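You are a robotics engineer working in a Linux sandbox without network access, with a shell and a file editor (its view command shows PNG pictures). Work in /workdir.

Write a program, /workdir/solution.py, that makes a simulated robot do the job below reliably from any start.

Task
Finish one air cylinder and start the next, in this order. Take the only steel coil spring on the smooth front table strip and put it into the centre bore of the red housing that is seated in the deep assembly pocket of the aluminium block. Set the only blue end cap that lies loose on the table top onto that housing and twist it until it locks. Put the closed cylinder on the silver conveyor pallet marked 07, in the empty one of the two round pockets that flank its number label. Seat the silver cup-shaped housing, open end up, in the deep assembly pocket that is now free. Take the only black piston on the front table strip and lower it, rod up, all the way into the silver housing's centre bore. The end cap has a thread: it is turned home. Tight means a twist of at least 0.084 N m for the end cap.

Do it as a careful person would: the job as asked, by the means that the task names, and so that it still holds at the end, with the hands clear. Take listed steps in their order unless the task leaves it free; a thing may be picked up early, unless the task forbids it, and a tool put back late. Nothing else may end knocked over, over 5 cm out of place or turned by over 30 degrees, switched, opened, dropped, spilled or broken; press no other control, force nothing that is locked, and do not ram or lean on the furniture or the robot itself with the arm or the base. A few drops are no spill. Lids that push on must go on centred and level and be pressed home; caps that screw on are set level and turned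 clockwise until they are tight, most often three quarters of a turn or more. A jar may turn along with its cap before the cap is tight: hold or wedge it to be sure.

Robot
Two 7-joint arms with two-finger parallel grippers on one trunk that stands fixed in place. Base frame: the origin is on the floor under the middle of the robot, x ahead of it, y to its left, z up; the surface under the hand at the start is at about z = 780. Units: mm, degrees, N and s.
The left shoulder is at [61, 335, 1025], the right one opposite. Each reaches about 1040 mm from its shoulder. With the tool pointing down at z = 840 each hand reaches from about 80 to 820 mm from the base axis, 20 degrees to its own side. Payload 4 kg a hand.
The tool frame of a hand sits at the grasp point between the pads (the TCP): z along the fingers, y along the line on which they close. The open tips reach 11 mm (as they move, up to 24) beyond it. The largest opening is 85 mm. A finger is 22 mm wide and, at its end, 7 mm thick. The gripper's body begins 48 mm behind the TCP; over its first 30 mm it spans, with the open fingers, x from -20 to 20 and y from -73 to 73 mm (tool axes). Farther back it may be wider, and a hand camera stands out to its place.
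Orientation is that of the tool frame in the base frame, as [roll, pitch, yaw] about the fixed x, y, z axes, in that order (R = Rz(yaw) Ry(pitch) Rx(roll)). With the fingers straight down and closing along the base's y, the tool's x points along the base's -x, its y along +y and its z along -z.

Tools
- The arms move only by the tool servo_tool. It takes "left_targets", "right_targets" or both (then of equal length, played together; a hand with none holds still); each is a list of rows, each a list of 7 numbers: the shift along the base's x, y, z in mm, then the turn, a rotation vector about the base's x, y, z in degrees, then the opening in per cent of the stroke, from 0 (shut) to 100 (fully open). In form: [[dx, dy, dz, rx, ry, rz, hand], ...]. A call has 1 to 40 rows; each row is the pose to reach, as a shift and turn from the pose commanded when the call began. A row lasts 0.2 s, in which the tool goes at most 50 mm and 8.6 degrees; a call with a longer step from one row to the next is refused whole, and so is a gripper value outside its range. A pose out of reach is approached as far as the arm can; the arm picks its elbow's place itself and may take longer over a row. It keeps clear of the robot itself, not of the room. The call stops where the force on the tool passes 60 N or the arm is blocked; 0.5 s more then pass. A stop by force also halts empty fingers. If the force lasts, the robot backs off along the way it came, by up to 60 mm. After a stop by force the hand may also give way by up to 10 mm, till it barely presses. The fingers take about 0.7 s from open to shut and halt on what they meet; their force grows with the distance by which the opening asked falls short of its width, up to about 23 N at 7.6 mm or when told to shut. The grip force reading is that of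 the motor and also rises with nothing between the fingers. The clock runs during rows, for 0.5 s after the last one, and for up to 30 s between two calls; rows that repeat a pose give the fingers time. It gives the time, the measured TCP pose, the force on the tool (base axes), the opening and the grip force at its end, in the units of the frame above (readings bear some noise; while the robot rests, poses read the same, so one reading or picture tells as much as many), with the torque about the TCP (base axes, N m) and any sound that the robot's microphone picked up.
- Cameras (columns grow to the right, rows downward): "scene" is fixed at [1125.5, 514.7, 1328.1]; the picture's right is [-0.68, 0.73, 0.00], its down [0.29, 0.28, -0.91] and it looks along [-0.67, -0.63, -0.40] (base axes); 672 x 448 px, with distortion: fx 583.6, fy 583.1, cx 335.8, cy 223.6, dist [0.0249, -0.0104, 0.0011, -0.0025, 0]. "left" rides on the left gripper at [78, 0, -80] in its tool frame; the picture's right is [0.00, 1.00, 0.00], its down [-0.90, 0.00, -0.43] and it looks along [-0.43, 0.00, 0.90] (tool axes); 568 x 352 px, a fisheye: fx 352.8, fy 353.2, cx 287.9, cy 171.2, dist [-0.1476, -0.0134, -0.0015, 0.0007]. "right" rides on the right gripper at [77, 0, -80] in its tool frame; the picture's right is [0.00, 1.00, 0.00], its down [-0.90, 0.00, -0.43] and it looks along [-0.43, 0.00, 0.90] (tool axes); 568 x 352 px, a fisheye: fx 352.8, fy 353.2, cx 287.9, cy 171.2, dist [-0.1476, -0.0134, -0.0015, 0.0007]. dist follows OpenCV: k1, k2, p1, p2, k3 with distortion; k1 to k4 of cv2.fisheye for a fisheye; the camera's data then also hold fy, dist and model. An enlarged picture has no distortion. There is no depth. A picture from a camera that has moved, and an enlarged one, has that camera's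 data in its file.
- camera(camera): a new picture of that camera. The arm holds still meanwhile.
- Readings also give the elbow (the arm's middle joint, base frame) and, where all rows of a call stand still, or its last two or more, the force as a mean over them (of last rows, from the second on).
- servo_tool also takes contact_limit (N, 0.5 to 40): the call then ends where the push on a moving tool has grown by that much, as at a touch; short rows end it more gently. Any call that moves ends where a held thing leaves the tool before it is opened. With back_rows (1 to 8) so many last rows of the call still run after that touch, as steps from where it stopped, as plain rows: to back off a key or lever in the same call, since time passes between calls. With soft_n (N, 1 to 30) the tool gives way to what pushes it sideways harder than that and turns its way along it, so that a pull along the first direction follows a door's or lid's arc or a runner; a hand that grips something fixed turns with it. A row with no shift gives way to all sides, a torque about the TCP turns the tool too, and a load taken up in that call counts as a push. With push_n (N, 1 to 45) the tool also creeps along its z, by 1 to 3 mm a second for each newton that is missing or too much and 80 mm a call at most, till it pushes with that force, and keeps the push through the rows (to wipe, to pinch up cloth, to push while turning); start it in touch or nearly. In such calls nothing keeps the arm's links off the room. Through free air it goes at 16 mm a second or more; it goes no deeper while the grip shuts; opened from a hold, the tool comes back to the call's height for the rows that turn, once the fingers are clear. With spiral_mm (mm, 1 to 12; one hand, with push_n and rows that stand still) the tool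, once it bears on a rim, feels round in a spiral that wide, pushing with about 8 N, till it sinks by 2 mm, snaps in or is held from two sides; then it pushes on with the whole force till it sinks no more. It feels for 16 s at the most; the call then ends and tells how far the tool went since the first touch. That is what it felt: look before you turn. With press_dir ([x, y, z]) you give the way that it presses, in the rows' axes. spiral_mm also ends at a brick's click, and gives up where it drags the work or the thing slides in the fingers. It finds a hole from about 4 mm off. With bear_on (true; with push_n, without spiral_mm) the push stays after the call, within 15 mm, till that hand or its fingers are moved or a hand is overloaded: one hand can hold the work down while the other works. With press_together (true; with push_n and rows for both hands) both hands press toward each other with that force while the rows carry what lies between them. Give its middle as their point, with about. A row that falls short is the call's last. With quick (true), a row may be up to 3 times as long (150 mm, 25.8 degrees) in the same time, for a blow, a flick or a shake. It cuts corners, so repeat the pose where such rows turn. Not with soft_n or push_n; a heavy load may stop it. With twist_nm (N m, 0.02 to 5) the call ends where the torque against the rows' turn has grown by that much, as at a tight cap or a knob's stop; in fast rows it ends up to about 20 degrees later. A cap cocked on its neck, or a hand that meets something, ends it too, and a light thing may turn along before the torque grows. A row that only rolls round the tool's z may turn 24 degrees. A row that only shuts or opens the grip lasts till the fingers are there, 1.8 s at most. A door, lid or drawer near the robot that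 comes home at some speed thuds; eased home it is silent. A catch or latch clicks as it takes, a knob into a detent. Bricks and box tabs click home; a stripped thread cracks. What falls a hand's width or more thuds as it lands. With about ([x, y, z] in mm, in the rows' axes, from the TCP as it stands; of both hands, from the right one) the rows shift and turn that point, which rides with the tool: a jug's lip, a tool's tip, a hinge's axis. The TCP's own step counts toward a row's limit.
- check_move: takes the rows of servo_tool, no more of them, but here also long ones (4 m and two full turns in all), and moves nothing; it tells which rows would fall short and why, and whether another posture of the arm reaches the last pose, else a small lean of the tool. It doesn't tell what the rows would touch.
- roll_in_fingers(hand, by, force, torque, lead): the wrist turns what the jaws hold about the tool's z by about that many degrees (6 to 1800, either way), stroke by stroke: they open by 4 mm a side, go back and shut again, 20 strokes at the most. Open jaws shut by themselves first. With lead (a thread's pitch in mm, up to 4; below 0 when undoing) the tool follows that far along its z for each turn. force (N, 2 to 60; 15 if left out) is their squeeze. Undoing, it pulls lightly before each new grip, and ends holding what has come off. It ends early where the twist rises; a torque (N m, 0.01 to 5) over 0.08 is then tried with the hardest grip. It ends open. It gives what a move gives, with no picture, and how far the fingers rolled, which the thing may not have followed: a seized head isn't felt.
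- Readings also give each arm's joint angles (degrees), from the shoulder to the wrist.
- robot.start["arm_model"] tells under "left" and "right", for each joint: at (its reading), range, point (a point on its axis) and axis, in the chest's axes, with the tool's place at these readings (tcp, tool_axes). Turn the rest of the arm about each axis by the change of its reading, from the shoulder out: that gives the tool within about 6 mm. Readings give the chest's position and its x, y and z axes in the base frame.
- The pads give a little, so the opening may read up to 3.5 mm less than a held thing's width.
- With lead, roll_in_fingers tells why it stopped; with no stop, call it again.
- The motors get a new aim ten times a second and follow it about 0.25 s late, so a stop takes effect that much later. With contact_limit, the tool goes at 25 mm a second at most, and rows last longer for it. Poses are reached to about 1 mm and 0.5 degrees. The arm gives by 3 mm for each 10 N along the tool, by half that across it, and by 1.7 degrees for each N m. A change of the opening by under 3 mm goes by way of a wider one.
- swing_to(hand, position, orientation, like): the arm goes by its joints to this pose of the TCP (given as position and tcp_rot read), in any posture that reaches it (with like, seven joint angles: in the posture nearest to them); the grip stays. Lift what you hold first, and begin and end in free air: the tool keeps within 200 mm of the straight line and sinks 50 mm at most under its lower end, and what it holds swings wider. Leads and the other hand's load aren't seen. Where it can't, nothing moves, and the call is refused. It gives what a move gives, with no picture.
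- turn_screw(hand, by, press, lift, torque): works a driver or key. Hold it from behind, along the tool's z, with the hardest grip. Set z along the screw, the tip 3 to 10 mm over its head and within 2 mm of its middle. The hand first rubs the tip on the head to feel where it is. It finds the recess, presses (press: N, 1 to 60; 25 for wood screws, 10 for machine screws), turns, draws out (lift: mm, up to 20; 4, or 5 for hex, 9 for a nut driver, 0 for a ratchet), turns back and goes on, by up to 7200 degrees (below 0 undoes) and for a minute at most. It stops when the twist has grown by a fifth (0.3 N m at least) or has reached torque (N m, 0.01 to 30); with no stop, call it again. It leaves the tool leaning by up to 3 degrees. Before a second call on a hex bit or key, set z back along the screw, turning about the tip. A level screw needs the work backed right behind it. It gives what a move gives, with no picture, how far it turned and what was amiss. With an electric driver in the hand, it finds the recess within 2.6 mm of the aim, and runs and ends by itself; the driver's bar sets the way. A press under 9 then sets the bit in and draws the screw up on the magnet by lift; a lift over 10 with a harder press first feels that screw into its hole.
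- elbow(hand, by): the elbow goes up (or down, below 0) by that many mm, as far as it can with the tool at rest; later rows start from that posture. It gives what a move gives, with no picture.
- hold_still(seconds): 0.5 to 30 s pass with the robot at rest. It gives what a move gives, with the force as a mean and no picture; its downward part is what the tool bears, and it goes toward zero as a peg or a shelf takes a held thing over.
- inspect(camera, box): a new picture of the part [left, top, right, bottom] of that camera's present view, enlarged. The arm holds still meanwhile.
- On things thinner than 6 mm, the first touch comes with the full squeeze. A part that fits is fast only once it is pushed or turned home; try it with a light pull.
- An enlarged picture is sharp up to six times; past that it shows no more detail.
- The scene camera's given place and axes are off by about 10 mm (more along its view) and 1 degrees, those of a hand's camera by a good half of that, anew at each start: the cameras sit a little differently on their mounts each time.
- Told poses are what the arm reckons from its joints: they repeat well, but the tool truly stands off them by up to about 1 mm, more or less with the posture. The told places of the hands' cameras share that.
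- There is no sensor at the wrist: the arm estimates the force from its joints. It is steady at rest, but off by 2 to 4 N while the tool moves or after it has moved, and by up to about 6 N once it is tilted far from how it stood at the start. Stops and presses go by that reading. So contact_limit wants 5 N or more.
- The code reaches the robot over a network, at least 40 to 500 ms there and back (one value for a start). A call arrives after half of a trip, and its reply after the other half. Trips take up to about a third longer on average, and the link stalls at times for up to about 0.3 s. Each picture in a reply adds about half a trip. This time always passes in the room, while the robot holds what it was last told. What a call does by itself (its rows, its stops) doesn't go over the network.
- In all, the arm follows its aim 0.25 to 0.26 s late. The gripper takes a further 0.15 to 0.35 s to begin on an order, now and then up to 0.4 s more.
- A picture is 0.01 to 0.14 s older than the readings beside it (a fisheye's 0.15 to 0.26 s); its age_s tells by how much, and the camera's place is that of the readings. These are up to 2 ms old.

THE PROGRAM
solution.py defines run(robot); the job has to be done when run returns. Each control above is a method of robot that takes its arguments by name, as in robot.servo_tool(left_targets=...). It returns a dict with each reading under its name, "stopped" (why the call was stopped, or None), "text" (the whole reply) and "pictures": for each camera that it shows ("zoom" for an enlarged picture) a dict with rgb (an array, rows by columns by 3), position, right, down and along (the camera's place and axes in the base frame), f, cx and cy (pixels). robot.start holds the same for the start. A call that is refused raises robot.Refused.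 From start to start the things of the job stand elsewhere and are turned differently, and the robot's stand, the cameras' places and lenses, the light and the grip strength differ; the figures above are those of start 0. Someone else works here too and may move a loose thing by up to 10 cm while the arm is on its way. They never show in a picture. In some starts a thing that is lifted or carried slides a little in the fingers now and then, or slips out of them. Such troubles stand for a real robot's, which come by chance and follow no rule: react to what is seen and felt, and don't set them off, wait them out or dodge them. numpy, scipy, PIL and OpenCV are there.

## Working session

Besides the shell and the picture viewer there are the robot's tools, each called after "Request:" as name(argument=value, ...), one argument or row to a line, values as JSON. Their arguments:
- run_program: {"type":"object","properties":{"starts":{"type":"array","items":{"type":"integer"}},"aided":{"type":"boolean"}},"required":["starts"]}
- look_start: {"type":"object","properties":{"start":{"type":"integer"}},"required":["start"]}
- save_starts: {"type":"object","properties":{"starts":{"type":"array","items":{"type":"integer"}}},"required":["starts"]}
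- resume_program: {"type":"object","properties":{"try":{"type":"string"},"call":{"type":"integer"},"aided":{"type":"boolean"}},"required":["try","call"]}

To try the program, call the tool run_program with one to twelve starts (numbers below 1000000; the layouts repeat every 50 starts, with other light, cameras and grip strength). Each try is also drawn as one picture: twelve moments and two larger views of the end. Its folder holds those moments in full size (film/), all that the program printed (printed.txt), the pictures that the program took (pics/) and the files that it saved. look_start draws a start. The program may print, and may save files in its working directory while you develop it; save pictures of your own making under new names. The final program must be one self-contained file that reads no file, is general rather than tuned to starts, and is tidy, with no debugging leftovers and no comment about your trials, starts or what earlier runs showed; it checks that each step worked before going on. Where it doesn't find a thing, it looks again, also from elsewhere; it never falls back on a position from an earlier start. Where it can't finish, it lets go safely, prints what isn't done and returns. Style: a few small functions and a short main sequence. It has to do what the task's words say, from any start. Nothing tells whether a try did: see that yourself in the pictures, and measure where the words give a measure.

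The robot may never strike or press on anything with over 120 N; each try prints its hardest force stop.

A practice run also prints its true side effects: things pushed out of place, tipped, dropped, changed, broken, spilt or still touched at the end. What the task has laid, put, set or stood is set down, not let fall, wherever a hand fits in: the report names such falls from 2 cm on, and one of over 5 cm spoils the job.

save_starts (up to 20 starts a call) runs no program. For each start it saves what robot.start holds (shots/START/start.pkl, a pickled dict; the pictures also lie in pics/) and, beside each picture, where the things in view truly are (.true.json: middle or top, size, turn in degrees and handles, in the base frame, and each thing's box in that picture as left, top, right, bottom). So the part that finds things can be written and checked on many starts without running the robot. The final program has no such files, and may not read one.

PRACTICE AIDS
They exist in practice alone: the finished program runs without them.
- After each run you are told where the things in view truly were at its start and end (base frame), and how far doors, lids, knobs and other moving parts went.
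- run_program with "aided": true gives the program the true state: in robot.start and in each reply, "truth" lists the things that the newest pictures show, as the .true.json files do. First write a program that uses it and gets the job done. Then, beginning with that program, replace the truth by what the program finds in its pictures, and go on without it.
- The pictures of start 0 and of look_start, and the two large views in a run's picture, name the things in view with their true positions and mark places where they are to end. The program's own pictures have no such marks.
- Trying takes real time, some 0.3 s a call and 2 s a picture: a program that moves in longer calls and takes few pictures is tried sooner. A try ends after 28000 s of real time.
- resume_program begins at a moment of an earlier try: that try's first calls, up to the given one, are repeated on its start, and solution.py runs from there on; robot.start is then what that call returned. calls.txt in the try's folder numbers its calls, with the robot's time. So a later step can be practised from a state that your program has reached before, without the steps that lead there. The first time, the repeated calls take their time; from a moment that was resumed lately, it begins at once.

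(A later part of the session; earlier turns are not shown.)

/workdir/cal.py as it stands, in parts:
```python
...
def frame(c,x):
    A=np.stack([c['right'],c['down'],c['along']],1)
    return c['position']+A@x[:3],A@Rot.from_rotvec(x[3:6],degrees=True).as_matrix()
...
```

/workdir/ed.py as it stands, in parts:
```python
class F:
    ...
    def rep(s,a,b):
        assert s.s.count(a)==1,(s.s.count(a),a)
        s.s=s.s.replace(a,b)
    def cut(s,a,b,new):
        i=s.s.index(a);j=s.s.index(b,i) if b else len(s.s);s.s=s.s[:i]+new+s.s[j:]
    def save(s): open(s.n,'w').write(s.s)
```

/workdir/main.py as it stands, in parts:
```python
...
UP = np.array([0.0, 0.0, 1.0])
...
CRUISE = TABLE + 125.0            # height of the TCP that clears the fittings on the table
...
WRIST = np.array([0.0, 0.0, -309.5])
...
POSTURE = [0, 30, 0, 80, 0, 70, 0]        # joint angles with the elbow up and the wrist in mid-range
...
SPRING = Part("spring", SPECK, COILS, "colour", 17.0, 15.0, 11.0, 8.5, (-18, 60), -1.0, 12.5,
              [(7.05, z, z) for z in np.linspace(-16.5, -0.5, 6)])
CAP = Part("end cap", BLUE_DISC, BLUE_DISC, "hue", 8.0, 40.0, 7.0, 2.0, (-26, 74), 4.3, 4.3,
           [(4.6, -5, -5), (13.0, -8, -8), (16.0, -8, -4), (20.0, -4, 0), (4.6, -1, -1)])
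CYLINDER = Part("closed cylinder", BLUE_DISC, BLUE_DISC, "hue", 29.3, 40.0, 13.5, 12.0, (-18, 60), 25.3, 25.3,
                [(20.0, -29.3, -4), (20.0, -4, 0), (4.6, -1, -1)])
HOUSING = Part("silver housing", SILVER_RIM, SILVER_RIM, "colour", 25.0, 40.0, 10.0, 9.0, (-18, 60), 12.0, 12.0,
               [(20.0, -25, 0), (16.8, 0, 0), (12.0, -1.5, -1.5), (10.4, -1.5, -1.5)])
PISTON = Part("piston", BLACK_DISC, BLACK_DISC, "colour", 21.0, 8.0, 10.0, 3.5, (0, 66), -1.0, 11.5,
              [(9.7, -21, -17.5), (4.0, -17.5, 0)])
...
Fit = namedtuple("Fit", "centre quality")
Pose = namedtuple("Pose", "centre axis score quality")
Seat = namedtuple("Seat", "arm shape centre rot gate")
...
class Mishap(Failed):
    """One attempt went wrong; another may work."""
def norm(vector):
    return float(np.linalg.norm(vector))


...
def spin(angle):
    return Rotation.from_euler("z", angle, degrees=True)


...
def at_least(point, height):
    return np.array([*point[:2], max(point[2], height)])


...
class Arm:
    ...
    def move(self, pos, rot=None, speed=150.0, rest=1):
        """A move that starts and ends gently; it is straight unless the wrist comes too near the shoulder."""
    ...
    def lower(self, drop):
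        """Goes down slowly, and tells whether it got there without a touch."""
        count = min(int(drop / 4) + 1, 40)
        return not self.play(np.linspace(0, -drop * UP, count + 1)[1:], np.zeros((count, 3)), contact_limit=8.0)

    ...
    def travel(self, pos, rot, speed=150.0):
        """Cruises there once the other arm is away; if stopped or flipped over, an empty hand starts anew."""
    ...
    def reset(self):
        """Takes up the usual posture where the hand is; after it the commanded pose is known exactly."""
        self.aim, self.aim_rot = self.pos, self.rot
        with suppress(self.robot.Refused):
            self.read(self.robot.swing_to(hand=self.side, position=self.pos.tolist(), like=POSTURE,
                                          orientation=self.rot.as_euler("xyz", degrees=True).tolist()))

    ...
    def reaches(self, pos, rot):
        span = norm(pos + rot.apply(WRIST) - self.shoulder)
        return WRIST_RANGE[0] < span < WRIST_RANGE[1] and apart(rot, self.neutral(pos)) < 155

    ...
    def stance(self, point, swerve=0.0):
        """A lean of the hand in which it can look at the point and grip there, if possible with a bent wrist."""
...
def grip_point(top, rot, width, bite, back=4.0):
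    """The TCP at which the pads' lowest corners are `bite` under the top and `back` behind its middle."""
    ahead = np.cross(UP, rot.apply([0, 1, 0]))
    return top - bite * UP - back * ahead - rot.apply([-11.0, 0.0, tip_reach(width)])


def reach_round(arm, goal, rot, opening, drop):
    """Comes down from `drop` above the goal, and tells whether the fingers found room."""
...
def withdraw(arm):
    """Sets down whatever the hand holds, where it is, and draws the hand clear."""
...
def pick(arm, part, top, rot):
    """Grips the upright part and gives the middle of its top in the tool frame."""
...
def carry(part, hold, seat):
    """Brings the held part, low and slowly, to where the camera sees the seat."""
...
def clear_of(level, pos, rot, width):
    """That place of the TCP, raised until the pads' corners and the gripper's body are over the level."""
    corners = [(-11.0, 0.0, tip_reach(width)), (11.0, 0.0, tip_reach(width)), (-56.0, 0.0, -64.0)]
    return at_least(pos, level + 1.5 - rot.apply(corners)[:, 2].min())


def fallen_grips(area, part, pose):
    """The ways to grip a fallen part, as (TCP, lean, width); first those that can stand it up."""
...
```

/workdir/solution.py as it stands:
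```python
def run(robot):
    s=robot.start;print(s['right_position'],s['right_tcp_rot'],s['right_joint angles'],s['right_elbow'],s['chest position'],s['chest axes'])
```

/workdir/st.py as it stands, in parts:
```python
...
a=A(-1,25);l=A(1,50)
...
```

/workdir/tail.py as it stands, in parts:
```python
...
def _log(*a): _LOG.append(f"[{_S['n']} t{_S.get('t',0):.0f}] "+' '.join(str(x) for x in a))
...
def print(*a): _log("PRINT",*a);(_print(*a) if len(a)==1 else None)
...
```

```bash
cd /workdir; sed -n 460,900p main.py; cat tail.py; cat lg.sh; cat ed.py
```

```text
    def reset(self):
        """Takes up the usual posture where the hand is; after it the commanded pose is known exactly."""
        self.aim, self.aim_rot = self.pos, self.rot
        with suppress(self.robot.Refused):
            self.read(self.robot.swing_to(hand=self.side, position=self.pos.tolist(), like=POSTURE,
                                          orientation=self.rot.as_euler("xyz", degrees=True).tolist()))

    def orbit(self, centre, angle):
        """Turns the hand about the upright line through `centre`."""
        turns = spin(np.linspace(0, angle, int(np.ceil(abs(angle) / 5)) + 1)[1:, None])
        self.play(turns.apply(self.aim - centre) + centre - self.aim, turns.as_rotvec(degrees=True))

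    def grip(self, opening):
        self.opening, self.holding = float(opening), False
        self.move(self.aim, rest=3)
        self.holding = self.width > opening + 3

    def neutral(self, pos, tilt=0.0):
        """The lean at that place in which the wrist can turn equally far both ways."""
        return lean(heading_of(pos - self.shoulder) - 20 * self.sign, tilt)

    def reaches(self, pos, rot):
        span = norm(pos + rot.apply(WRIST) - self.shoulder)
        return WRIST_RANGE[0] < span < WRIST_RANGE[1] and apart(rot, self.neutral(pos)) < 155

    def bend(self, pos, rot):
        """The angle between hand and forearm; where it is small, the wrist may flip over."""
        wrist = pos + rot.apply(WRIST) - self.shoulder
        corner = np.arccos((FOREARM ** 2 + wrist @ wrist - UPPER_ARM ** 2) / (2 * FOREARM * norm(wrist)))
        forearm = lean(heading_of(wrist), 180 - slant_of(wrist) - np.degrees(corner))
        return slant_of((forearm.inv() * rot).apply(UP))

    def stance(self, point, swerve=0.0):
        """A lean of the hand in which it can look at the point and grip there, if possible with a bent wrist."""
        leans = [lean(heading_of(point - self.shoulder) + swerve + turn, self.tilt)
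                 for turn in (*range(0, -121, -10), *range(10, 71, 10))]
        leans = [rot for rot in leans if self.reaches(point + 15 * UP, rot) and self.reaches(self.viewpoint(point, rot), rot)]
        if not leans:
            raise Mishap(f"the {self.side} arm doesn't reach {point.round()}")
        return max(leans, key=lambda rot: min(self.bend(point + 15 * UP, rot), 18))

    def viewpoint(self, point, rot, height=170.0):
        """Where the TCP stands when the camera sees the point just ahead of a held part."""
        sight = rot.apply([-0.38, 0.0, 0.92])
        return point + sight * height / sight[2] - rot.apply(CAMERA)

    def look(self):
        return View(self.robot.camera(camera=self.side)["pictures"][self.side], self.mount)

    def zoom(self, point, radius):
        first = View(self.robot.start["pictures"][self.side], self.mount)
        point = self.first_pos + (self.first_rot * self.rot.inv()).apply(point - self.pos)
        size = np.array(first.data["rgb"].shape[1::-1])
        half = min(radius * first.scale(point), size[1] / 2)
        middle = np.clip(first.pixels(point), half, size - half)
        box = [int(v) for v in (*(middle - half), *(middle + half))]
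        return View(self.robot.inspect(camera=self.side, box=box)["pictures"]["zoom"], self.mount)

    def park(self):
        """Makes room for the other arm."""
        if self.parked:
            return
        with suppress(Mishap):
            self.move(at_least(self.aim, CRUISE), rest=0)
            self.move(np.array([self.home[0], self.aim[1], self.home[2]]), rest=0)
            self.cruise(self.home, lean(0, 0))
        self.reset()
        self.parked = True


# ---------------------------------------------------------------- finding things

def ready_arms(robot):
    """Turns each hand, by the outer side, until its camera is in front."""
    left, right = Arm(robot, "left", 50.0), Arm(robot, "right", 25.0)
    left.other, right.other = right, left
    for arm in (left, right):
        arm.move(np.array([420.0, 240.0 * arm.sign, 1130.0]), lean(-90 * arm.sign, 0))
        arm.park()
    return left, right


def find_mount(arm):
    """Finds where the camera sits from the open pads, seen against the table until two looks agree."""
    for x, y in ((450, -170), (400, -200), (480, -140), (420, -130), (470, -230), (380, -160)):
        arm.travel(np.array([x, y, CRUISE]), lean(-45 if arm.sign > 0 else -20, 25))
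        before = arm.mount
        pictures = {side: arm.zoom(arm.pos + arm.rot.apply([0, side * 42, 5]), 24).data for side in (1, -1)}
        for _ in range(3):
            arm.pads = [find_pad(View(data, arm.mount), arm, side) for side, data in pictures.items()]
            arm.mount = solve_mount(arm.pads)[0]
        if norm(arm.mount - before) < 0.6:
            return
        if norm(arm.mount[3:]) > 2 or norm(arm.mount[:3]) > 25:
            arm.mount = np.zeros(6)
    raise Failed(f"the {arm.side} camera doesn't show the finger pads")


def triangulate(seat):
    """Sights the seat from several sides, which gives its place and the rest of the camera's mount."""
    arm, sightings = seat.arm, []
    for height, offset in ((240, (0, 0, 0)), (180, (-50, 45, 0)), (180, (-50, -45, 0)), (160, (0, 0, 0))):
        arm.move(arm.viewpoint(seat.centre + offset, seat.rot, height), seat.rot, rest=2)
        view = arm.zoom(seat.centre, 28)
        fit = fit_rings(view, seat.shape, seat.centre, reach=6.0, depth=4.0)
        if fit.quality > seat.shape.least:
            sightings.append((view.data, view.pixels(fit.centre)))
    arm.mount, centre = solve_mount(arm.pads, sightings, seat.centre)
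    return measure_seat(seat._replace(centre=centre))


def measure(arm, shape, guess, rot, depth=0.0):
    """The middle of a round thing's top as seen from close by, or None if it isn't there."""
    for _ in range(3):
        arm.travel(arm.viewpoint(guess, rot), rot)
        fit = fit_rings(arm.zoom(guess, shape.rings[0][0] + 10), shape, guess, depth=depth)
        if fit.quality < shape.least:
            break
        if norm((fit.centre - guess)[:2]) < 4:
            return fit.centre
        guess = np.array([*fit.centre[:2], guess[2]])
    return None


def measure_seat(seat):
    centre = measure(seat.arm, seat.shape, seat.centre, seat.rot, 4.0)
    if centre is None:
        raise Failed(f"the seat at {seat.centre.round()} is not to be seen")
    return seat._replace(centre=centre)


def search(arm, far, near, stations, depth=0.0):
    """Looks round one station after another for a thing whose top is at about the station's height."""
    for station in np.array(stations, float):
        rot = arm.stance(station)
        arm.travel(arm.viewpoint(station, rot, 280.0), rot)
        for _, place in ring_peaks(arm.look(), far, station, 200.0, 1.0)[:3]:
            fit = fit_rings(arm.zoom(place, near.rings[0][0] + 20), near, place, depth=depth)
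            if fit.quality > 0.6 * near.least:
                top = measure(arm, near, fit.centre, arm.stance(place), depth)
                if top is not None:
                    return top
                arm.travel(arm.viewpoint(station, rot, 280.0), rot)
    return None


def find_red_housing(arm):
    stations = [(x, y, TABLE + 50) for x, y in ((730, -160), (730, -320), (700, 0), (550, -160))]
    top = search(arm, RED_RIM, RED_RIM, stations, depth=10.0)
    if top is None:
        raise Failed("no red housing is to be seen in the block")
    gate = np.array([top[0] - FITTINGS, top[1] - 10, TABLE + 30])
    return triangulate(Seat(arm, RED_RIM, top, arm.stance(top), gate))


def find_pallet_pocket(arm):
    """Reads the pallet's label and gives the empty one of the two pockets beside it."""
    rot = lean(-20, 35)
    for station in ((730, 230), (850, 230), (730, 380), (580, 230)):
        guess = np.array([*station, TABLE + 150])
        arm.travel(arm.viewpoint(guess, rot, 270.0), rot)
        label, turn, _ = match_label(arm.look(), guess, 200, 1.0, range(0, 360, 10), (-30, 0, 30))
        label, turn, likeness = match_label(arm.zoom(label, 40), label, 40, 0.25,
                                            range(turn - 6, turn + 7, 2), range(-24, 25, 4))
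        if likeness < 0.8:
            continue
        for place in label + spin(turn).apply(POCKETS_BY_LABEL):
            view = arm.zoom(place, 36)
            fit = fit_rings(view, POCKET, place, depth=10.0)
            colour = view.sample(view.tone("red"), grid(place, 20, 1.0))
            if fit.quality > POCKET.least and colour.mean() < 15:
                gate = fit.centre + [-40, -70, 24]
                return triangulate(Seat(arm, POCKET, fit.centre, arm.stance(fit.centre, -25.0), gate))
    raise Failed("no empty pocket is to be seen beside a label 07")


def lay_out(arm, origin, offsets, spot, heading):
    """The area that is seen from stations at these offsets."""
    return Area(arm, [origin + [x, y, 0.0] for x, y in offsets], origin + [*spot, 0.0], heading)


def look_over(area):
    """A picture from above each station."""
    arm, views = area.arm, []
    for station in area.stations:
        rot = arm.stance(station)
        arm.opening = STROKE
        arm.travel(arm.viewpoint(station, rot, 270.0), rot)
        views.append(arm.look())
    return views


def examine(arm, part, place):
    """The pose in which the part best fits what is at that place, seen from above and from all round."""
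    rot, views = arm.stance(place), []
    ring = spin(heading_of(place - arm.shoulder) + np.arange(0, 360, 72)[:, None]).apply([-80.0, 0.0, 0.0])
    for offset in (np.zeros(3), *ring):
        eye = arm.viewpoint(place + offset, rot, 200.0)
        if arm.reaches(eye, rot):
            arm.travel(eye, rot)
            views.append(arm.zoom(place, girth(part) + 20))
    return fit_pose(views, part, place)


def locate(part, areas, origin):
    """Finds a lost part among what is new in these areas, else where it stood: the area and its pose."""
    for area in areas[::-1]:
        news = new_places(area.views, look_over(area), np.mean(area.stations, axis=0), part)[:4]
        places = sorted((place for _, place in news), key=lambda place: norm((place - origin)[:2]) < 25)
        for place in places + [origin] * (area is areas[0]):
            with suppress(Mishap):
                pose = examine(area.arm, part, place)
                if pose.quality > 0.4:
                    return area, pose
    raise Mishap(f"the {part.name} is nowhere to be seen")


# ---------------------------------------------------------------- handling parts

def grip_point(top, rot, width, bite, back=4.0):
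    """The TCP at which the pads' lowest corners are `bite` under the top and `back` behind its middle."""
    ahead = np.cross(UP, rot.apply([0, 1, 0]))
    return top - bite * UP - back * ahead - rot.apply([-11.0, 0.0, tip_reach(width)])


def reach_round(arm, goal, rot, opening, drop):
    """Comes down from `drop` above the goal, and tells whether the fingers found room."""
    arm.opening = opening
    arm.travel(goal + drop * UP, rot, 80.0)
    if arm.lower(drop):
        return True
    arm.move(goal + drop * UP)
    return False


def withdraw(arm):
    """Sets down whatever the hand holds, where it is, and draws the hand clear."""
    if arm.parked:
        return
    with suppress(Mishap):
        arm.grip(arm.opening)
        if arm.holding:
            arm.lower(arm.aim[2] - TABLE)
            arm.grip(arm.width + 8)
        arm.move(arm.aim + 30 * UP)
    arm.park()


def pick(arm, part, top, rot):
    """Grips the upright part and gives the middle of its top in the tool frame."""
    if not reach_round(arm, grip_point(top, rot, part.width, part.bite), rot, part.width + 13, part.bite + 20):
        raise Mishap(f"the fingers have no room beside the {part.name}")
    arm.grip(part.width - 8)
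    if abs(arm.width - part.width) > 3:
        raise Mishap(f"the fingers missed the {part.name}")
    return arm.rot.inv().apply(top - arm.pos) * [1, 0, 1]


def carry(part, hold, seat):
    """Brings the held part, low and slowly, to where the camera sees the seat."""
    arm, above = seat.arm, part.height * UP - seat.rot.apply(hold)
    clearance = 30 if seat.centre[0] - arm.aim[0] > FITTINGS else 70
    arm.move(at_least(arm.aim + 20 * UP, TABLE + clearance + above[2]), speed=50.0)
    if norm((arm.aim - seat.centre)[:2]) > norm((seat.gate - seat.centre)[:2]):
        arm.move(at_least(seat.gate + above, arm.aim[2]), seat.rot, CARRY)
    arm.move(arm.viewpoint(seat.centre, seat.rot), seat.rot, CARRY)


def enters(arm, goal, entry, slack):
    """Lowers the TCP to the goal, and tells whether it followed to within `slack`."""
    arm.move(goal + (entry + 4) * UP, speed=40.0)
    for height in sorted({max(entry - 5, 0), 0}, reverse=True):
        arm.move(goal + height * UP, speed=20.0)
        if arm.pos[2] - arm.aim[2] > slack:
            return False
    return True


def insert(part, hold, seat):
    """Lowers the held part into the seat, feeling round for it where it catches, and lets go."""
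    arm = seat.arm
    goal, entry = seat.centre + part.release * UP - arm.rot.apply(hold), part.height - part.release
    arm.move(at_least(goal, arm.aim[2]), speed=CARRY)
    if part.release > part.rise:
        # A steady push would wedge the fingers in the bore, so the part is tried at one place after another.
        if not any(enters(arm, goal + spin(137.5 * k).apply([0.6 * k ** 0.5, 0, 0]), entry, 2.0) for k in range(30)):
            raise Mishap(f"the {part.name} doesn't go in")
    elif not enters(arm, goal, entry, 1.0):
        arm.play(np.zeros((3, 3)), np.zeros((3, 3)), push_n=8.0, spiral_mm=5.0, press_dir=[0, 0, -1])
    arm.grip(part.width + 7)
    arm.move(arm.aim + 45 * UP, speed=80.0)


def clear_of(level, pos, rot, width):
    """That place of the TCP, raised until the pads' corners and the gripper's body are over the level."""
    corners = [(-11.0, 0.0, tip_reach(width)), (11.0, 0.0, tip_reach(width)), (-56.0, 0.0, -64.0)]
    return at_least(pos, level + 1.5 - rot.apply(corners)[:, 2].min())


def fallen_grips(area, part, pose):
    """The ways to grip a fallen part, as (TCP, lean, width); first those that can stand it up."""
    waist = pose.centre + (part.height / 2 - part.waist) * pose.axis
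    heading = area.heading if slant_of(pose.axis) > 165 else heading_of(pose.axis)
    for turn, (least, shift) in product((0, 180, 90, -90), ((part.tilts[0], 0), (0, 0), (0, -9), (0, 9))):
        for tilt in range(least, 50, 6):
            rot = lean(heading + turn, tilt)
            width = extent(part, pose.axis, rot.apply([0, 1, 0]))
            goal = (pose.centre if turn % 180 else waist) - rot.apply([shift, 0, tip_reach(width) - 7])
            if area.arm.reaches(at_least(goal + 50 * UP, CRUISE), rot) and area.arm.reaches(goal, rot):
                yield clear_of(area.spot[2], goal, rot, width), rot, width
                break


def righting_lean(area, part, axis):
    """The lean at the free spot from which the held part tips upright, else one that lays it on its side."""
    def slant(rot):
        angle = slant_of(rot.apply(axis))
        return min(angle, 180 - angle) if part is SPRING else angle

    leans = [lean(area.heading, tilt) for tilt in range(-18, part.tilts[1] + 1, 2)]
    leans = [rot for rot in leans if area.arm.reaches(area.spot, rot)]
    tips_up = min(map(slant, leans)) < slant_of([girth(part), 0.0, part.height]) + 10
    return min(leans, key=lambda rot: slant(rot) if tips_up else abs(slant(rot) - 90))


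def stand_up(area, part, pose):
    """Takes a fallen part to the free spot and sets it down there, as upright as the hand can."""
    arm = area.arm
    for goal, rot, width in fallen_grips(area, part, pose):
        if reach_round(arm, goal, rot, width + 8, 50.0):
            break
    else:
        raise Failed(f"the fingers can't get at the fallen {part.name}")
    arm.grip(0.0)
    if not arm.holding:
        raise Mishap(f"the fingers missed the fallen {part.name}")
    hold, axis = arm.rot.inv().apply([pose.centre - arm.pos, pose.axis])
    rot = righting_lean(area, part, axis)
    goal = area.spot + extent(part, rot.apply(axis), UP) / 2 * UP - rot.apply(hold)
    arm.move(arm.aim + 25 * UP, speed=50.0)
    arm.travel(clear_of(area.spot[2], goal, rot, width) + 20 * UP, rot, CARRY)
    arm.lower(20.0)
    arm.grip(width + 10)
    arm.move(at_least(arm.aim + 50 * UP, CRUISE), speed=80.0)


def recover(part, areas, origin):
    """Finds a lost part, stands it up if it has fallen over, and gives the middle of its top."""
    for _ in range(7):
        try:
            area, pose = locate(part, areas, origin - part.height / 2 * UP)
            if slant_of(abs(pose.axis) if part is SPRING else pose.axis) < 12:
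                return at_least(pose.centre + part.height / 2 * UP, TABLE + part.height)
            stand_up(area, part, pose)
        except Mishap as mishap:
            print(f"Trying again: {mishap}.")
            for area in areas:
                withdraw(area.arm)
    raise Failed(f"the {part.name} can't be got back")


def seated(part, seat):
    """The middle of the part's top if it is home in the seat, else None."""
    goal = seat.centre + part.rise * UP
    top = measure(seat.arm, part.near, goal, seat.rot, 4.0 * (part.width > 30))
    return top if top is not None and norm((top - goal)[:2]) < 4 and top[2] - goal[2] < 2 else None


def put(part, seat, areas, stations):
    """Finds the part and takes it to its seat, again if need be, until it is home; gives its top there."""
    arm, areas = seat.arm, [area._replace(views=look_over(area)) for area in areas]
    top = origin = search(arm, part.far, part.near, stations, 4.0 * (part is CYLINDER))
    if origin is None:
        raise Failed(f"the {part.name} is nowhere to be seen")
    for swerve in (0, 70, -70, 0, 35, -35, 0):
        try:
            hold = pick(arm, part, top, arm.aim_rot)
            carry(part, hold, seat)
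            seat = measure_seat(seat)
            insert(part, hold, seat)
        except Mishap as mishap:
            print(f"Trying again: {mishap}.")
            withdraw(arm)
        top = seated(part, seat)
        if top is not None:
            return top
        guess = recover(part, areas, origin)
        top = measure(arm, part.near, guess, arm.stance(guess, swerve))
        top = guess if top is None else top
    raise Failed(f"the {part.name} doesn't go home")


def twist_cap(arm, top):
    """Turns the cap clockwise under both fingertips, whose push wedges the housing in its pocket."""
    first = spin(30) * arm.stance(top)
    touch = grip_point(top, first, 28.0, 0.0, back=3.0)
    arm.grip(28.0)
    give, twists = 15.0, []

    def stroke(step):
        """Turns by 12 such steps; gives the mean twist, from the torque and from the arm's wind-up."""
        readings = []
        for _ in range(12):
            arm.orbit(top, step)
            readings.append(arm.moment[2] + np.cross(arm.pos - top, arm.force)[2] / 1000)
            readings.append((arm.rot * arm.aim_rot.inv()).as_rotvec(degrees=True)[2] / WIND_UP)
        return np.mean(readings)

    arm.move(touch + 8 * UP, first)
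    for count in range(8):
        free = stroke(-5)
        arm.move(touch + 8 * UP, first)
        arm.move(touch - give * UP, speed=30.0)
        twists.append(stroke(-5) - free)
        give = min(give + 32 - arm.force[2], 35)
        arm.move(arm.pos + 8 * UP, speed=40.0)
        arm.move(touch + 8 * UP, first)
        print("twist", give, np.round(twists, 2), round(free, 2))
        if count > 3 and np.mean(twists[2:]) > TIGHT:
            return
    raise Failed("the end cap doesn't get tight")


def assemble(left, right):
    """Does the steps of the job, and yields after each."""
    find_mount(left)
    left.park()
    pocket = find_pallet_pocket(left)
    pallet = lay_out(left, pocket.centre, OVER_PALLET, (0, 0), -35)
    find_mount(right)
    rim = find_red_housing(right)
    table = lay_out(right, np.array([*rim.centre[:2], TABLE]), OVER_TABLE, (-360, 90), -30)

    def fetch(part, seat, stations=OVER_STRIP):
        return put(part, seat, [table], [(x, y, TABLE + part.height) for x, y in stations])

    yield fetch(SPRING, rim)
    cap = fetch(CAP, rim, OVER_FITTINGS + OVER_STRIP)
    yield twist_cap(right, cap)
    yield put(CYLINDER, pocket, [table, pallet], [cap])
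    yield fetch(HOUSING, rim._replace(shape=POCKET, centre=rim.centre - HOUSING.rise * UP))


# ======== debug hooks
import pickle, traceback
np.set_printoptions(suppress=True, linewidth=200, legacy='1.25')
_LOG=[];_FITS=[];_S={'n':0,'pic':0}
def _log(*a): _LOG.append(f"[{_S['n']} t{_S.get('t',0):.0f}] "+' '.join(str(x) for x in a))
def _nm(shape): return next((k for k,v in globals().items() if v is shape and k.isupper()),shape.tone)
_print=print
def print(*a): _log("PRINT",*a);(_print(*a) if len(a)==1 else None)
_fit=fit_rings
def fit_rings(view,shape,guess,*a,**k):
    f=_fit(view,shape,guess,*a,**k);st=[s.name for s in traceback.extract_stack() if not s.name.startswith(('_','<'))][-3:-1]
    _log('  fit#%d'%len(_FITS),'/'.join(st),_nm(shape),'pic',_S['pic'],f.centre.round(1),'d',(f.centre-guess).round(1),'q %.2f'%f.quality)
    _FITS.append(dict(data={k:v for k,v in view.data.items() if k!='rgb'},pic=_S['pic'],mount=view.mount,shape=_nm(shape),guess=guess,a=a,k=k,fit=tuple(f),by=st,truth=_S.get('truth')));return f
_vi=View.__init__
def _v(self,data,mount): _vi(self,data,mount);self.mount=mount
View.__init__=_v
def _near(p,r=60):
    return ['%s %d,%d,%d y%d t%d'%(t['name'][:3],*t['centre'],t['yaw'],t['tilt']) for t in _S.get('truth') or [] if 'centre' in t and 'tilt' in t and t['name'] in('coil spring','end cap','cylinder housing','piston') and norm((np.array(t['centre'])-p)[:2])<r]
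def _wrap(name):
    f=getattr(Arm,name)
    def _w(self,*a,**k):
        r=f(self,*a,**k);_log('   ',name,a if name!='settle' else (self.pos-a[0]).round(1),'' if r is None else r,'pos',self.pos,'err',(self.pos-self.aim).round(1),'F',self.force,'w',self.width,_near(self.pos,30) if name!='settle' else '');return r
    setattr(Arm,name,_w)
for _n in('lower','grip'): _wrap(_n)
_NM={'spring':'coil spring','end cap':'end cap','piston':'piston'}
def _true(part,p):
    c=[t for t in _S.get('truth') or [] if t['name']==_NM.get(part.name,'cylinder housing')]
    return min(c,key=lambda t:norm(np.array(t['centre'])-p)) if c else None
_POSES=[];_NEW=[]
def _wrapf(name):
    f=globals()[name]
    def _w(*a,**k):
        if name not in('fit_pose','new_places','reach_round'): _log(name,*[x.name for x in a if isinstance(x,Part)],*[x.side for x in a if isinstance(x,Arm)])
        r=f(*a,**k)
        if name=='triangulate': _log('  mount',a[0].arm.mount.round(2),r.centre.round(1))
        if name=='carry':
            A=a[2].arm;c=A.pos+A.rot.apply(a[1])-(a[0].height/2+2.15*(a[0] is CYLINDER))*UP;t=_true(a[0],c)
            if t: _log('  slide',a[0].name,(t['centre']-c).round(1),'tilt',t['tilt'])
        if name=='reach_round': _log('  reach_round',a[1].round(1),a[2].as_euler('xyz',degrees=True).round(),r,a[0].pos)
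        if name=='fit_pose':
            t=_true(a[1],r.centre);_log('  pose#%d'%len(_POSES),r.centre.round(1),'tilt %.0f head %.0f score %.1f q %.2f'%(np.degrees(np.arccos(r.axis[2])),heading_of(r.axis),r.score,r.quality),t and (t['centre'],t['tilt']))
            _POSES.append(dict(views=[(v.data,v.mount) for v in a[0]],part=a[1].name,guess=a[2],truth=t))
        if name=='new_places':
            _log('  new',[(round(float(x),2),p.round()) for x,p in r[:4]]);_NEW.append(([(v.data,v.mount) for v in a[0]],[(v.data,v.mount) for v in a[1]],a[2],a[3].name))
        return r
    globals()[name]=_w
for _n in('find_mount','triangulate','search','seated','find_red_housing','find_pallet_pocket','pick','carry','insert','twist_cap','recover','stand_up','fit_pose','new_places','reach_round','withdraw','look_over'):
    if _n in globals(): _wrapf(_n)
class _Robot:
    def __init__(s,r): s.r=r;s.start=r.start;s.Refused=r.Refused
    def __getattr__(s,n):
        def _c(**k):
            r=getattr(s.r,n)(**k);_S['n']+=1;_S['t']=r.get('time_s',_S.get('t',0))
            if r.get('pictures'): _S['pic']=_S['n']
            for sd in('left','right'):
                j=r.get(sd+'_joint angles')
                if j and (j[5]<-5 or j[1]<3 or abs(j[4])>110 or r[sd+'_elbow'][2]<1100) and _S.get('w'+sd,-99)<_S['n']-25: _S['w'+sd]=_S['n'];_log('  POSTURE',sd,np.round(j),r[sd+'_position'],r[sd+'_tcp_rot'])
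            if r.get('truth'): _S['truth']=r['truth']
            x=[l for l in r['text'].split('\n') if not l.startswith(('left_','right_','chest','time'))]
            if n=='servo_tool' and (r['stopped'] or 'spiral_mm' in k or any(w in r['text'] for w in('sound','reach','thud','click'))): _log('  !!',[l[:90] for l in x if 'joints allow' not in l],r['left_position'],r['right_position'],np.round(r['right_joint angles']) if 'reach' in r['text'] else '')
            return r
        return _c
_run=run
def run(robot):
    robot=_Robot(robot)
    try: _run(robot)
    except Exception as e: _log(traceback.format_exc());print(repr(e)[:90])
    open('log.txt','w').write('\n'.join(_LOG)+'\n');pickle.dump(_FITS,open('fits.pkl','wb'))
    if _POSES or _NEW: pickle.dump((_POSES,_NEW),open('poses.pkl','wb'))
#!/bin/bash
# lg.sh run [from-call]
grep -v "fit#\|look_over\|  lower\|triangulate\|find_\|search \|withdraw\| carry \| insert \|seated \|mount\|PRINT Trying" runs/$1/log.txt | awk -v a=${2:-0} -v b=${3:-99999} '{n=substr($1,2)+0; if(n>=a && n<=b)print}' | sed -e 's/; the commanded pose[^]]*//' -e 's/stopped in row/row/' -e 's/\[49[0-9.]*, 4[12][0-9.]*, 10[78][0-9.]*\]//' -e 's/\[50[0-9.]*, 4[12][0-9.]*, 10[78][0-9.]*\]//' -e 's/ err \[[^]]*\]//' -e 's/  */ /g' | cut -c1-170
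class F:
    def __init__(s,n): s.n=n;s.s=open(n).read()
    def rep(s,a,b):
        assert s.s.count(a)==1,(s.s.count(a),a)
        s.s=s.s.replace(a,b)
    def cut(s,a,b,new):
        i=s.s.index(a);j=s.s.index(b,i) if b else len(s.s);s.s=s.s[:i]+new+s.s[j:]
    def save(s): open(s.n,'w').write(s.s)
```

```bash
cd /workdir; sed -n 895,920p main.py; cat e8.py | head -120; ls runs | tail -30
```

```text
    yield fetch(SPRING, rim)
    cap = fetch(CAP, rim, OVER_FITTINGS + OVER_STRIP)
    yield twist_cap(right, cap)
    yield put(CYLINDER, pocket, [table, pallet], [cap])
    yield fetch(HOUSING, rim._replace(shape=POCKET, centre=rim.centre - HOUSING.rise * UP))
    yield fetch(PISTON, rim._replace(shape=SILVER_RIM))


def run(robot):
    steps = ["spring into the red housing", "end cap on and tight", "cylinder onto pallet 07",
             "silver housing into the block", "piston into the silver housing"]
    arms = ready_arms(robot)
    try:
        for _ in assemble(*arms):
            steps.pop(0)
    except (Failed, robot.Refused) as reason:
        print(f"Stopped: {reason}. Not done: {'; '.join(steps)}.")
    for arm in arms:
        withdraw(arm)
from ed import F
f=F('main.py')
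f.cut("    def travel(","    def orbit(",'''    def travel(self, pos, rot, speed=150.0):
        """Cruises there once the other arm is away; if stopped or flipped over, an empty hand starts anew."""
        self.other.park()
        if not self.holding:
            with suppress(Mishap):
                self.cruise(pos, rot, speed)
                if self.joints[1] > 0 and abs(self.joints[4]) < 120:
                    return
            self.park()
        self.cruise(pos, rot, speed)

    def reset(self):
        """Takes up the usual posture where the hand is; after it the commanded pose is known exactly."""
        self.aim, self.aim_rot = self.pos, self.rot
        with suppress(self.robot.Refused):
            self.read(self.robot.swing_to(hand=self.side, position=self.pos.tolist(), like=POSTURE,
                                          orientation=self.rot.as_euler("xyz", degrees=True).tolist()))

''')
f.cut("    def park(","def find_mount(",'''    def park(self):
        """Makes room for the other arm."""
        if self.parked:
            return
        with suppress(Mishap):
            self.move(at_least(self.aim, CRUISE), rest=0)
            self.move(np.array([self.home[0], self.aim[1], self.home[2]]), rest=0)
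            self.cruise(self.home, lean(0, 0))
        self.reset()
        self.parked = True


# ---------------------------------------------------------------- finding things

def ready_arms(robot):
    """Turns each hand, by the outer side, until its camera is in front."""
    left, right = Arm(robot, "left", 50.0), Arm(robot, "right", 25.0)
    left.other, right.other = right, left
    for arm in (left, right):
        arm.move(np.array([420.0, 240.0 * arm.sign, 1130.0]), lean(-90 * arm.sign, 0))
        arm.park()
    return left, right


''')
f.rep('''        self.mount, self.pads, self.other, self.home = np.zeros(6), [], None, None
        self.holding, self.parked = False, True
''','''        self.home = np.array([500.0, 420.0 * self.sign, 1080.0])
        self.mount, self.pads, self.other = np.zeros(6), [], None
        self.holding, self.parked = False, False
''')
f.rep("WIND_UP = 1.7 ","POSTURE = [0, 30, 0, 80, 0, 70, 0]        # joint angles with the elbow up and the wrist in mid-range\nWIND_UP = 1.7 ")
f.rep("    arm.swing(arm.pos, arm.rot, arm.joints)\n","")
f.rep("return seat._replace(centre=measure_seat(seat._replace(centre=centre), depth=4.0))","return measure_seat(seat._replace(centre=centre))")
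f.cut("def measure_seat(","def search(",'''def measure_seat(seat):
    centre = measure(seat.arm, seat.shape, seat.centre, seat.rot, 4.0)
    if centre is None:
        raise Failed(f"the seat at {seat.centre.round()} is not to be seen")
    return seat._replace(centre=centre)


''')
f.rep('''    arm, centre = seat.arm, measure_seat(seat)
    goal, entry = centre +''','''    arm = seat.arm
    goal, entry = seat.centre +''')
f.rep('''            carry(part, hold, seat)
''','''            carry(part, hold, seat)
            seat = measure_seat(seat)
''')
f.save()
f=F('tail.py')
f.rep("(j[5]<5 or","(j[5]<-5 or j[1]<3 or")
f.save()
026_start7
027_start7
028_start1
028_start13
028_start2
028_start3
028_start5
028_start6
028_start7
028_start8
029_start8
030_start8
031_start8
032_start1
032_start11
032_start4
032_start9
033_start7
034_start7
035_start7
036_start7
037_start8
038_start8
039_start0
039_start2
039_start3
039_start4
039_start5
039_start6
040_start3
```

```bash
cd /workdir; cp main.py main_v3.py; cat > e9.py <<'EOF'
from ed import F
f=F('main.py')
f.rep('''    def reset(self):
        """Takes up the usual posture where the hand is; after it the commanded pose is known exactly."""''',
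'''    def reset(self, posture):
        """Takes up that posture where the hand is; after it the commanded pose is known exactly."""''')
f.rep("like=POSTURE,","like=list(posture),")
f.rep("        self.reset()\n","        self.reset(POSTURE)\n")
f.rep('''    arm.move(arm.aim + 45 * UP, speed=80.0)
''','''    arm.move(arm.aim + 45 * UP, speed=80.0)
    arm.reset(arm.joints)
''')
f.rep('''Pose = namedtuple(''','''Grip = namedtuple("Grip", "pos rot width")
Pose = namedtuple(''')
f.rep("WIND_UP = 1.7 ","SWERVES = [0, 30, -30, 60, -60, 90, -90, 15, -15, 45, -45, 75, -75]       # of a hand that needs room\nWIND_UP = 1.7 ")
f.cut("def reach_round(","def withdraw(",'''def reach_round(arm, grips, drop):
    """Comes down at one grip after another until the fingers find room, else at the roomiest; gives that grip."""
    def shortfall(grip):
        arm.move(at_least(arm.aim, grip.pos[2] + drop), rest=0)
        arm.opening = grip.width + 9
        arm.travel(grip.pos + drop * UP, grip.rot, 80.0)
        arm.lower(drop)
        return arm.pos[2] - grip.pos[2]

    tried = []
    for grip in grips:
        tried.append((shortfall(grip), grip))
        if tried[-1][0] < 2:
            return grip
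    if len(tried) < 2:
        raise Mishap("the fingers find no room")
    grip = min(tried, key=lambda pair: pair[0])[1]
    shortfall(grip)
    return grip


''')
f.cut("def pick(","def carry(",'''def pick(arm, part, top, swerves):
    """Grips the upright part with the hand turned by one of these angles; gives its top in the tool frame."""
    leans = [spin(swerve) * arm.aim_rot for swerve in swerves]
    grips = [Grip(grip_point(top, rot, part.width, part.bite), rot, part.width) for rot in leans]
    grip = reach_round(arm, [grip for grip in grips if arm.descends(grip.pos, grip.rot)], part.bite + 20)
    if arm.pos[2] - grip.pos[2] > part.bite / 2:
        raise Mishap(f"the fingers have no room beside the {part.name}")
    arm.grip(part.width - 8)
    if abs(arm.width - part.width) > 3:
        raise Mishap(f"the fingers missed the {part.name}")
    return arm.rot.inv().apply(top - arm.pos) * [1, 0, 1]


''')
f.rep('''    def bend(self''','''    def descends(self, pos, rot):
        """Whether the hand can come straight down to that pose."""
        return self.reaches(pos, rot) and self.reaches(at_least(pos + 50 * UP, CRUISE), rot)

    def bend(self''')
f.rep('''"""The ways to grip a fallen part, as (TCP, lean, width); first those that can stand it up."""''','''"""The ways to grip a fallen part; first those that can stand it up."""''')
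f.rep('''            if area.arm.reaches(at_least(goal + 50 * UP, CRUISE), rot) and area.arm.reaches(goal, rot):
                yield clear_of(area.spot[2], goal, rot, width), rot, width
''','''            if area.arm.descends(goal, rot):
                yield Grip(clear_of(area.spot[2], goal, rot, width), rot, width)
''')
f.cut("    for goal, rot, width in fallen_grips(","    arm.grip(0.0)",'''    width = reach_round(arm, fallen_grips(area, part, pose), 50.0).width
''')
f.rep("    for _ in range(7):\n        try:\n            area, pose","    for _ in range(10):\n        try:\n            area, pose")
f.rep('''    for swerve in (0, 70, -70, 0, 35, -35, 0):
        try:
            hold = pick(arm, part, top, arm.aim_rot)
''','''    for attempt in range(10):
        try:
            hold = pick(arm, part, top, np.roll(SWERVES, 1 - attempt) if attempt else [0])
''')
f.rep("arm.stance(guess, swerve))","arm.stance(guess))")
f.save()
f=F('tail.py')
f.rep("_log('  reach_round',a[1].round(1),a[2].as_euler('xyz',degrees=True).round(),r,a[0].pos)","_log('  reach_round',r.pos.round(1),r.rot.as_euler('xyz',degrees=True).round(),a[0].pos)")
f.save()
EOF
python e9.py; cat st.py; cat > t14.py <<'EOF'
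from main import *
class A(Arm):
    def __init__(s,side,tilt):
        s.side=side;s.tilt=tilt;s.sign=1 if side=='left' else -1;s.shoulder=np.array([61.,335*s.sign,1025.])
L,R=A('left',50),A('right',25)
for bx in (794,844):
  for by in (-202,-152,-102):
    for arm,part,off in ((R,SPRING,(-394,121)),(R,SPRING,(-354,82)),(R,CAP,(-107,-68)),(R,HOUSING,(-394,-13)),(R,PISTON,(-394,-117)),(L,CYLINDER,(0,0))):
        top=np.array([bx+off[0],by+off[1],836.3 if part is CYLINDER else 780+part.height])
        rot=arm.stance(top);g=grip_point(top,rot,part.width,part.bite)
        sp=[round(norm(p+rot.apply(WRIST)-arm.shoulder)) for p in (g,at_least(g+50*UP,CRUISE))]
        if not arm.descends(g,rot) or min(sp)<315 or max(sp)>705: print(bx,by,part.name,arm.descends(g,rot),sp)
EOF
python t14.py
```

```text
import main as M, numpy as np
class A(M.Arm):
    def __init__(s,g,t): s.shoulder=np.array([61.,335*g,1025]);s.tilt=t;s.side='r';s.sign=g
a=A(-1,25);l=A(1,50)
def d(a,p,sw=0,h=270):
    p=np.array(p,float)
    try: r=a.stance(p,sw);return '%d/%d(%d,%d)'%(r.as_euler('xyz',degrees=True)[2],round(r.as_euler('xyz',degrees=True)[2]-M.heading_of(p-a.shoulder)),a.bend(a.viewpoint(p,r),r),a.bend(a.viewpoint(p,r,h),r))
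    except M.Mishap: return None
for B in ((794,-202),(794,-102),(844,-202),(844,-102)):
    print(B,*[d(a,[B[0]+x,B[1]+y,780.]) for x,y in M.OVER_TABLE])
    print('   cap',d(a,[B[0]-107,B[1]-68,788]),'rim',d(a,[*B,832]),'Lrim',d(l,[*B,836]),'pal',d(l,[B[0]-12,B[1]+365,940],-25),*[d(l,[B[0]-12+x,B[1]+365+y,940]) for x,y in M.OVER_PALLET])
print(l.bend(np.array([500,420,1080.]),M.lean(0,25)),l.bend(l.viewpoint(np.array([730,230,930.]),M.lean(-20,35),270),M.lean(-20,35)),[ (round(l.bend(np.array([x,y,905.]),M.lean(-45,25))),round(a.bend(np.array([x,y,905.]),M.lean(-20,25)))) for x,y in ((450, -170), (400, -200), (480, -140), (420, -130), (470, -230), (380, -160))])
794 -152 piston True [310, 342]
844 -152 piston True [312, 344]
```

```bash
cd /workdir; cat main.py tail.py > solution.py; python -c "import solution"
```

```text
(no output)
```

Request:
run_program(
  starts=[0,2,3,7],
  aided=true,
)

```text
start 0: the program ran to its end; ended at 784 s after 504 calls; force stops 0; side effects: none; picture: runs/041_start0/film.png
truly, at the start (base frame, mm): coil spring middle [420.0, -65.0, 788.0], turned -90.0 degrees; housing in block top [794.0, -152.0, 810.0], turned -90.0 degrees; cylinder housing middle [794.0, -152.0, 819.0], turned -40.0 degrees; rear right pocket of pallet seven top [782.0, 213.0, 936.0], turned -90.0 degrees; cylinder housing middle [420.0, -165.0, 792.0], turned -90.0 degrees; deep assembly pocket top [794.0, -152.0, 807.0], turned -90.0 degrees; piston middle [414.0, -230.0, 790.0], turned -129.0 degrees; housing silver top [420.0, -165.0, 783.0], turned 159.0 degrees; cylinder housing middle [663.0, 213.0, 948.0], turned -35.0 degrees; conveyor pallet middle [715.0, 246.0, 922.0], turned -90.0 degrees
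truly, at the end (base frame, mm): housing in block top [782.0, 213.0, 939.0], turned 178.0 degrees; cylinder housing middle [782.0, 213.0, 948.0], turned -132.0 degrees; rear right pocket of pallet seven top [781.0, 213.0, 936.0], turned -90.0 degrees; cylinder housing middle [794.0, -153.0, 819.0], turned -61.0 degrees; deep assembly pocket top [794.0, -152.0, 807.0], turned -90.0 degrees; piston middle [794.0, -153.0, 820.0], turned -85.0 degrees; housing silver top [794.0, -153.0, 810.0], turned -172.0 degrees; relay middle [542.0, -473.0, 791.0], turned -87.0 degrees; cylinder housing middle [662.0, 213.0, 948.0], turned -35.0 degrees; three-pole terminal block middle [574.0, -512.0, 791.0], turned -87.0 degrees; capacitor middle [542.0, -548.0, 796.0], turned -87.0 degrees; circuit board middle [555.0, -510.0, 783.0], turned -87.0 degrees; conveyor pallet middle [715.0, 246.0, 922.0], turned -90.0 degrees; two-pole terminal block middle [580.0, -603.0, 787.0], turned -65.0 degrees; duct cover middle [747.0, -424.0, 809.0], turned -90.0 degrees; end cap middle [782.0, 213.0, 961.0], turned 141.0 degrees
truly, parts that move: conveyor clamp knob turns from 0 (shut) to 360 (open) degrees: 0 at the start, 0 to 0 on the way, 0 at the end; spring slide slides from 0 (shut) to 80 (open) mm: 0 at the start, 0 to 0 on the way, 0 at the end; plate clamp knob turns from 0 (shut) to 360 (open) degrees: 0 at the start, 0 to 0 on the way, 0 at the end; outer left cupboard door turns from 0 (shut) to 100 (open) degrees: 0 at the start, 0 to 0 on the way, 0 at the end

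start 2: the program ran to its end; ended at 782 s after 494 calls; force stops 0; side effects: none; picture: runs/041_start2/film.png
truly, at the start (base frame, mm): coil spring middle [474.0, -110.0, 788.0], turned 167.0 degrees; housing in block top [844.0, -202.0, 810.0], turned -90.0 degrees; cylinder housing middle [844.0, -202.0, 819.0], turned -40.0 degrees; rear right pocket of pallet seven top [832.0, 163.0, 936.0], turned -90.0 degrees; cylinder housing middle [488.0, -197.0, 792.0], turned -131.0 degrees; deep assembly pocket top [844.0, -202.0, 807.0], turned -90.0 degrees; piston middle [470.0, -282.0, 790.0], turned -90.0 degrees; housing silver top [488.0, -197.0, 783.0], turned 118.0 degrees
truly, at the end (base frame, mm): housing in block top [833.0, 164.0, 939.0], turned 102.0 degrees; cylinder housing middle [833.0, 164.0, 948.0], turned 152.0 degrees; rear right pocket of pallet seven top [833.0, 163.0, 936.0], turned -90.0 degrees; cylinder housing middle [844.0, -201.0, 819.0], turned -99.0 degrees; deep assembly pocket top [844.0, -202.0, 807.0], turned -90.0 degrees; piston middle [844.0, -202.0, 820.0], turned -51.0 degrees; housing silver top [844.0, -201.0, 810.0], turned 150.0 degrees; relay middle [592.0, -523.0, 791.0], turned -87.0 degrees; circuit board middle [605.0, -560.0, 783.0], turned -87.0 degrees; three-pole terminal block middle [624.0, -562.0, 791.0], turned -87.0 degrees; capacitor middle [592.0, -598.0, 796.0], turned -87.0 degrees; cylinder housing middle [714.0, 163.0, 948.0], turned -35.0 degrees; conveyor pallet middle [766.0, 196.0, 922.0], turned -90.0 degrees; two-pole terminal block middle [630.0, -653.0, 787.0], turned -65.0 degrees; duct cover middle [797.0, -474.0, 809.0], turned -90.0 degrees; end cap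 middle [833.0, 164.0, 961.0], turned 46.0 degrees
truly, parts that move: conveyor clamp knob turns from 0 (shut) to 360 (open) degrees: 0 at the start, 0 to 0 on the way, 0 at the end; plate clamp knob turns from 0 (shut) to 360 (open) degrees: 0 at the start, 0 to 0 on the way, 0 at the end; spring slide slides from 0 (shut) to 80 (open) mm: 0 at the start, 0 to 0 on the way, 0 at the end

start 3: the program ran to its end; ended at 1601 s after 838 calls; force stops 0; side effects: none; picture: runs/041_start3/film.png
truly, at the start (base frame, mm): coil spring middle [420.0, -50.0, 788.0], turned -90.0 degrees; housing in block top [794.0, -152.0, 810.0], turned -90.0 degrees; cylinder housing middle [794.0, -152.0, 819.0], turned -40.0 degrees; rear right pocket of pallet seven top [782.0, 213.0, 936.0], turned -90.0 degrees; cylinder housing middle [420.0, -150.0, 792.0], turned -90.0 degrees; deep assembly pocket top [794.0, -152.0, 807.0], turned -90.0 degrees; piston middle [426.0, -213.0, 790.0], turned -118.0 degrees; housing silver top [420.0, -150.0, 783.0], turned 159.0 degrees; cylinder housing middle [663.0, 213.0, 948.0], turned -35.0 degrees
truly, at the end (base frame, mm): housing in block top [781.0, 213.0, 939.0], turned 158.0 degrees; cylinder housing middle [781.0, 213.0, 948.0], turned -152.0 degrees; rear right pocket of pallet seven top [782.0, 213.0, 936.0], turned -90.0 degrees; cylinder housing middle [795.0, -153.0, 819.0], turned -65.0 degrees; deep assembly pocket top [794.0, -152.0, 807.0], turned -90.0 degrees; piston middle [794.0, -153.0, 820.0], turned -76.0 degrees; housing silver top [795.0, -153.0, 810.0], turned -176.0 degrees; cylinder housing middle [663.0, 213.0, 948.0], turned -35.0 degrees; relay middle [542.0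, -473.0, 791.0], turned -87.0 degrees; three-pole terminal block middle [574.0, -512.0, 791.0], turned -87.0 degrees; capacitor middle [542.0, -548.0, 796.0], turned -87.0 degrees; circuit board middle [555.0, -510.0, 783.0], turned -87.0 degrees; conveyor pallet middle [715.0, 246.0, 922.0], turned -90.0 degrees; two-pole terminal block middle [580.0, -603.0, 787.0], turned -65.0 degrees; duct cover middle [747.0, -425.0, 809.0], turned -90.0 degrees; end cap middle [781.0, 213.0, 961.0], turned 124.0 degrees
truly, parts that move: conveyor clamp knob turns from 0 (shut) to 360 (open) degrees: 0 at the start, 0 to 0 on the way, 0 at the end; plate clamp knob turns from 0 (shut) to 360 (open) degrees: 0 at the start, 0 to 0 on the way, 0 at the end; spring slide slides from 0 (shut) to 80 (open) mm: 0 at the start, 0 to 0 on the way, 0 at the end; outer left cupboard door turns from 0 (shut) to 100 (open) degrees: 0 at the start, 0 to 0 on the way, 0 at the end
Trying again: the fingers missed the spring.
Trying again: stopped in row 14 (right hand): the held thing left the tool.
Trying again: the fingers missed the fallen spring.

start 7: the program ran to its end; ended at 555 s after 408 calls; force stops 0; side effects: none; picture: runs/041_start7/film.png
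truly, at the start (base frame, mm): coil spring middle [420.0, -120.0, 788.0], turned -90.0 degrees; housing in block top [794.0, -202.0, 810.0], turned -90.0 degrees; cylinder housing middle [794.0, -202.0, 819.0], turned -40.0 degrees; rear right pocket of pallet seven top [782.0, 163.0, 936.0], turned -90.0 degrees; cylinder housing middle [409.0, -183.0, 792.0], turned -49.0 degrees; deep assembly pocket top [794.0, -202.0, 807.0], turned -90.0 degrees; piston middle [403.0, -291.0, 790.0], turned -66.0 degrees; housing silver top [409.0, -183.0, 783.0], turned -160.0 degrees; cylinder housing middle [663.0, 163.0, 948.0], turned -35.0 degrees; conveyor pallet middle [715.0, 196.0, 922.0], turned -90.0 degrees
truly, at the end (base frame, mm): coil spring middle [794.0, -204.0, 822.0], turned 56.0 degrees; housing in block top [794.0, -203.0, 810.0], turned 34.0 degrees; cylinder housing middle [794.0, -203.0, 819.0], turned 84.0 degrees; rear right pocket of pallet seven top [782.0, 163.0, 936.0], turned -90.0 degrees; cylinder housing middle [409.0, -183.0, 792.0], turned -49.0 degrees; deep assembly pocket top [794.0, -202.0, 807.0], turned -90.0 degrees; piston middle [403.0, -291.0, 790.0], turned -66.0 degrees; housing silver top [409.0, -183.0, 783.0], turned -160.0 degrees; relay middle [542.0, -523.0, 791.0], turned -87.0 degrees; three-pole terminal block middle [574.0, -562.0, 791.0], turned -87.0 degrees; circuit board middle [555.0, -560.0, 783.0], turned -87.0 degrees; cylinder housing middle [663.0, 163.0, 948.0], turned -35.0 degrees; capacitor middle [542.0, -598.0, 796.0], turned -87.0 degrees; conveyor pallet middle [715.0, 196.0, 922.0], turned -90.0 degrees; duct cover middle [747.0, -475.0, 809.0], turned -90.0 degrees; two-pole terminal block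 middle [580.0, -653.0, 787.0], turned -65.0 degrees
truly, parts that move: conveyor clamp knob turns from 0 (shut) to 360 (open) degrees: 0 at the start, 0 to 0 on the way, 0 at the end; plate clamp knob turns from 0 (shut) to 360 (open) degrees: 0 at the start, 0 to 0 on the way, 0 at the end; spring slide slides from 0 (shut) to 80 (open) mm: 0 at the start, 0 to 0 on the way, 0 at the end; outer left cupboard door turns from 0 (shut) to 100 (open) degrees: 0 at the start, 0 to 0 on the way, 0 at the end
Stopped: the end cap doesn't get tight. Not done: end cap on and tight; cylinder onto pallet 07; silver housing into the block; piston into the silver housing.
```

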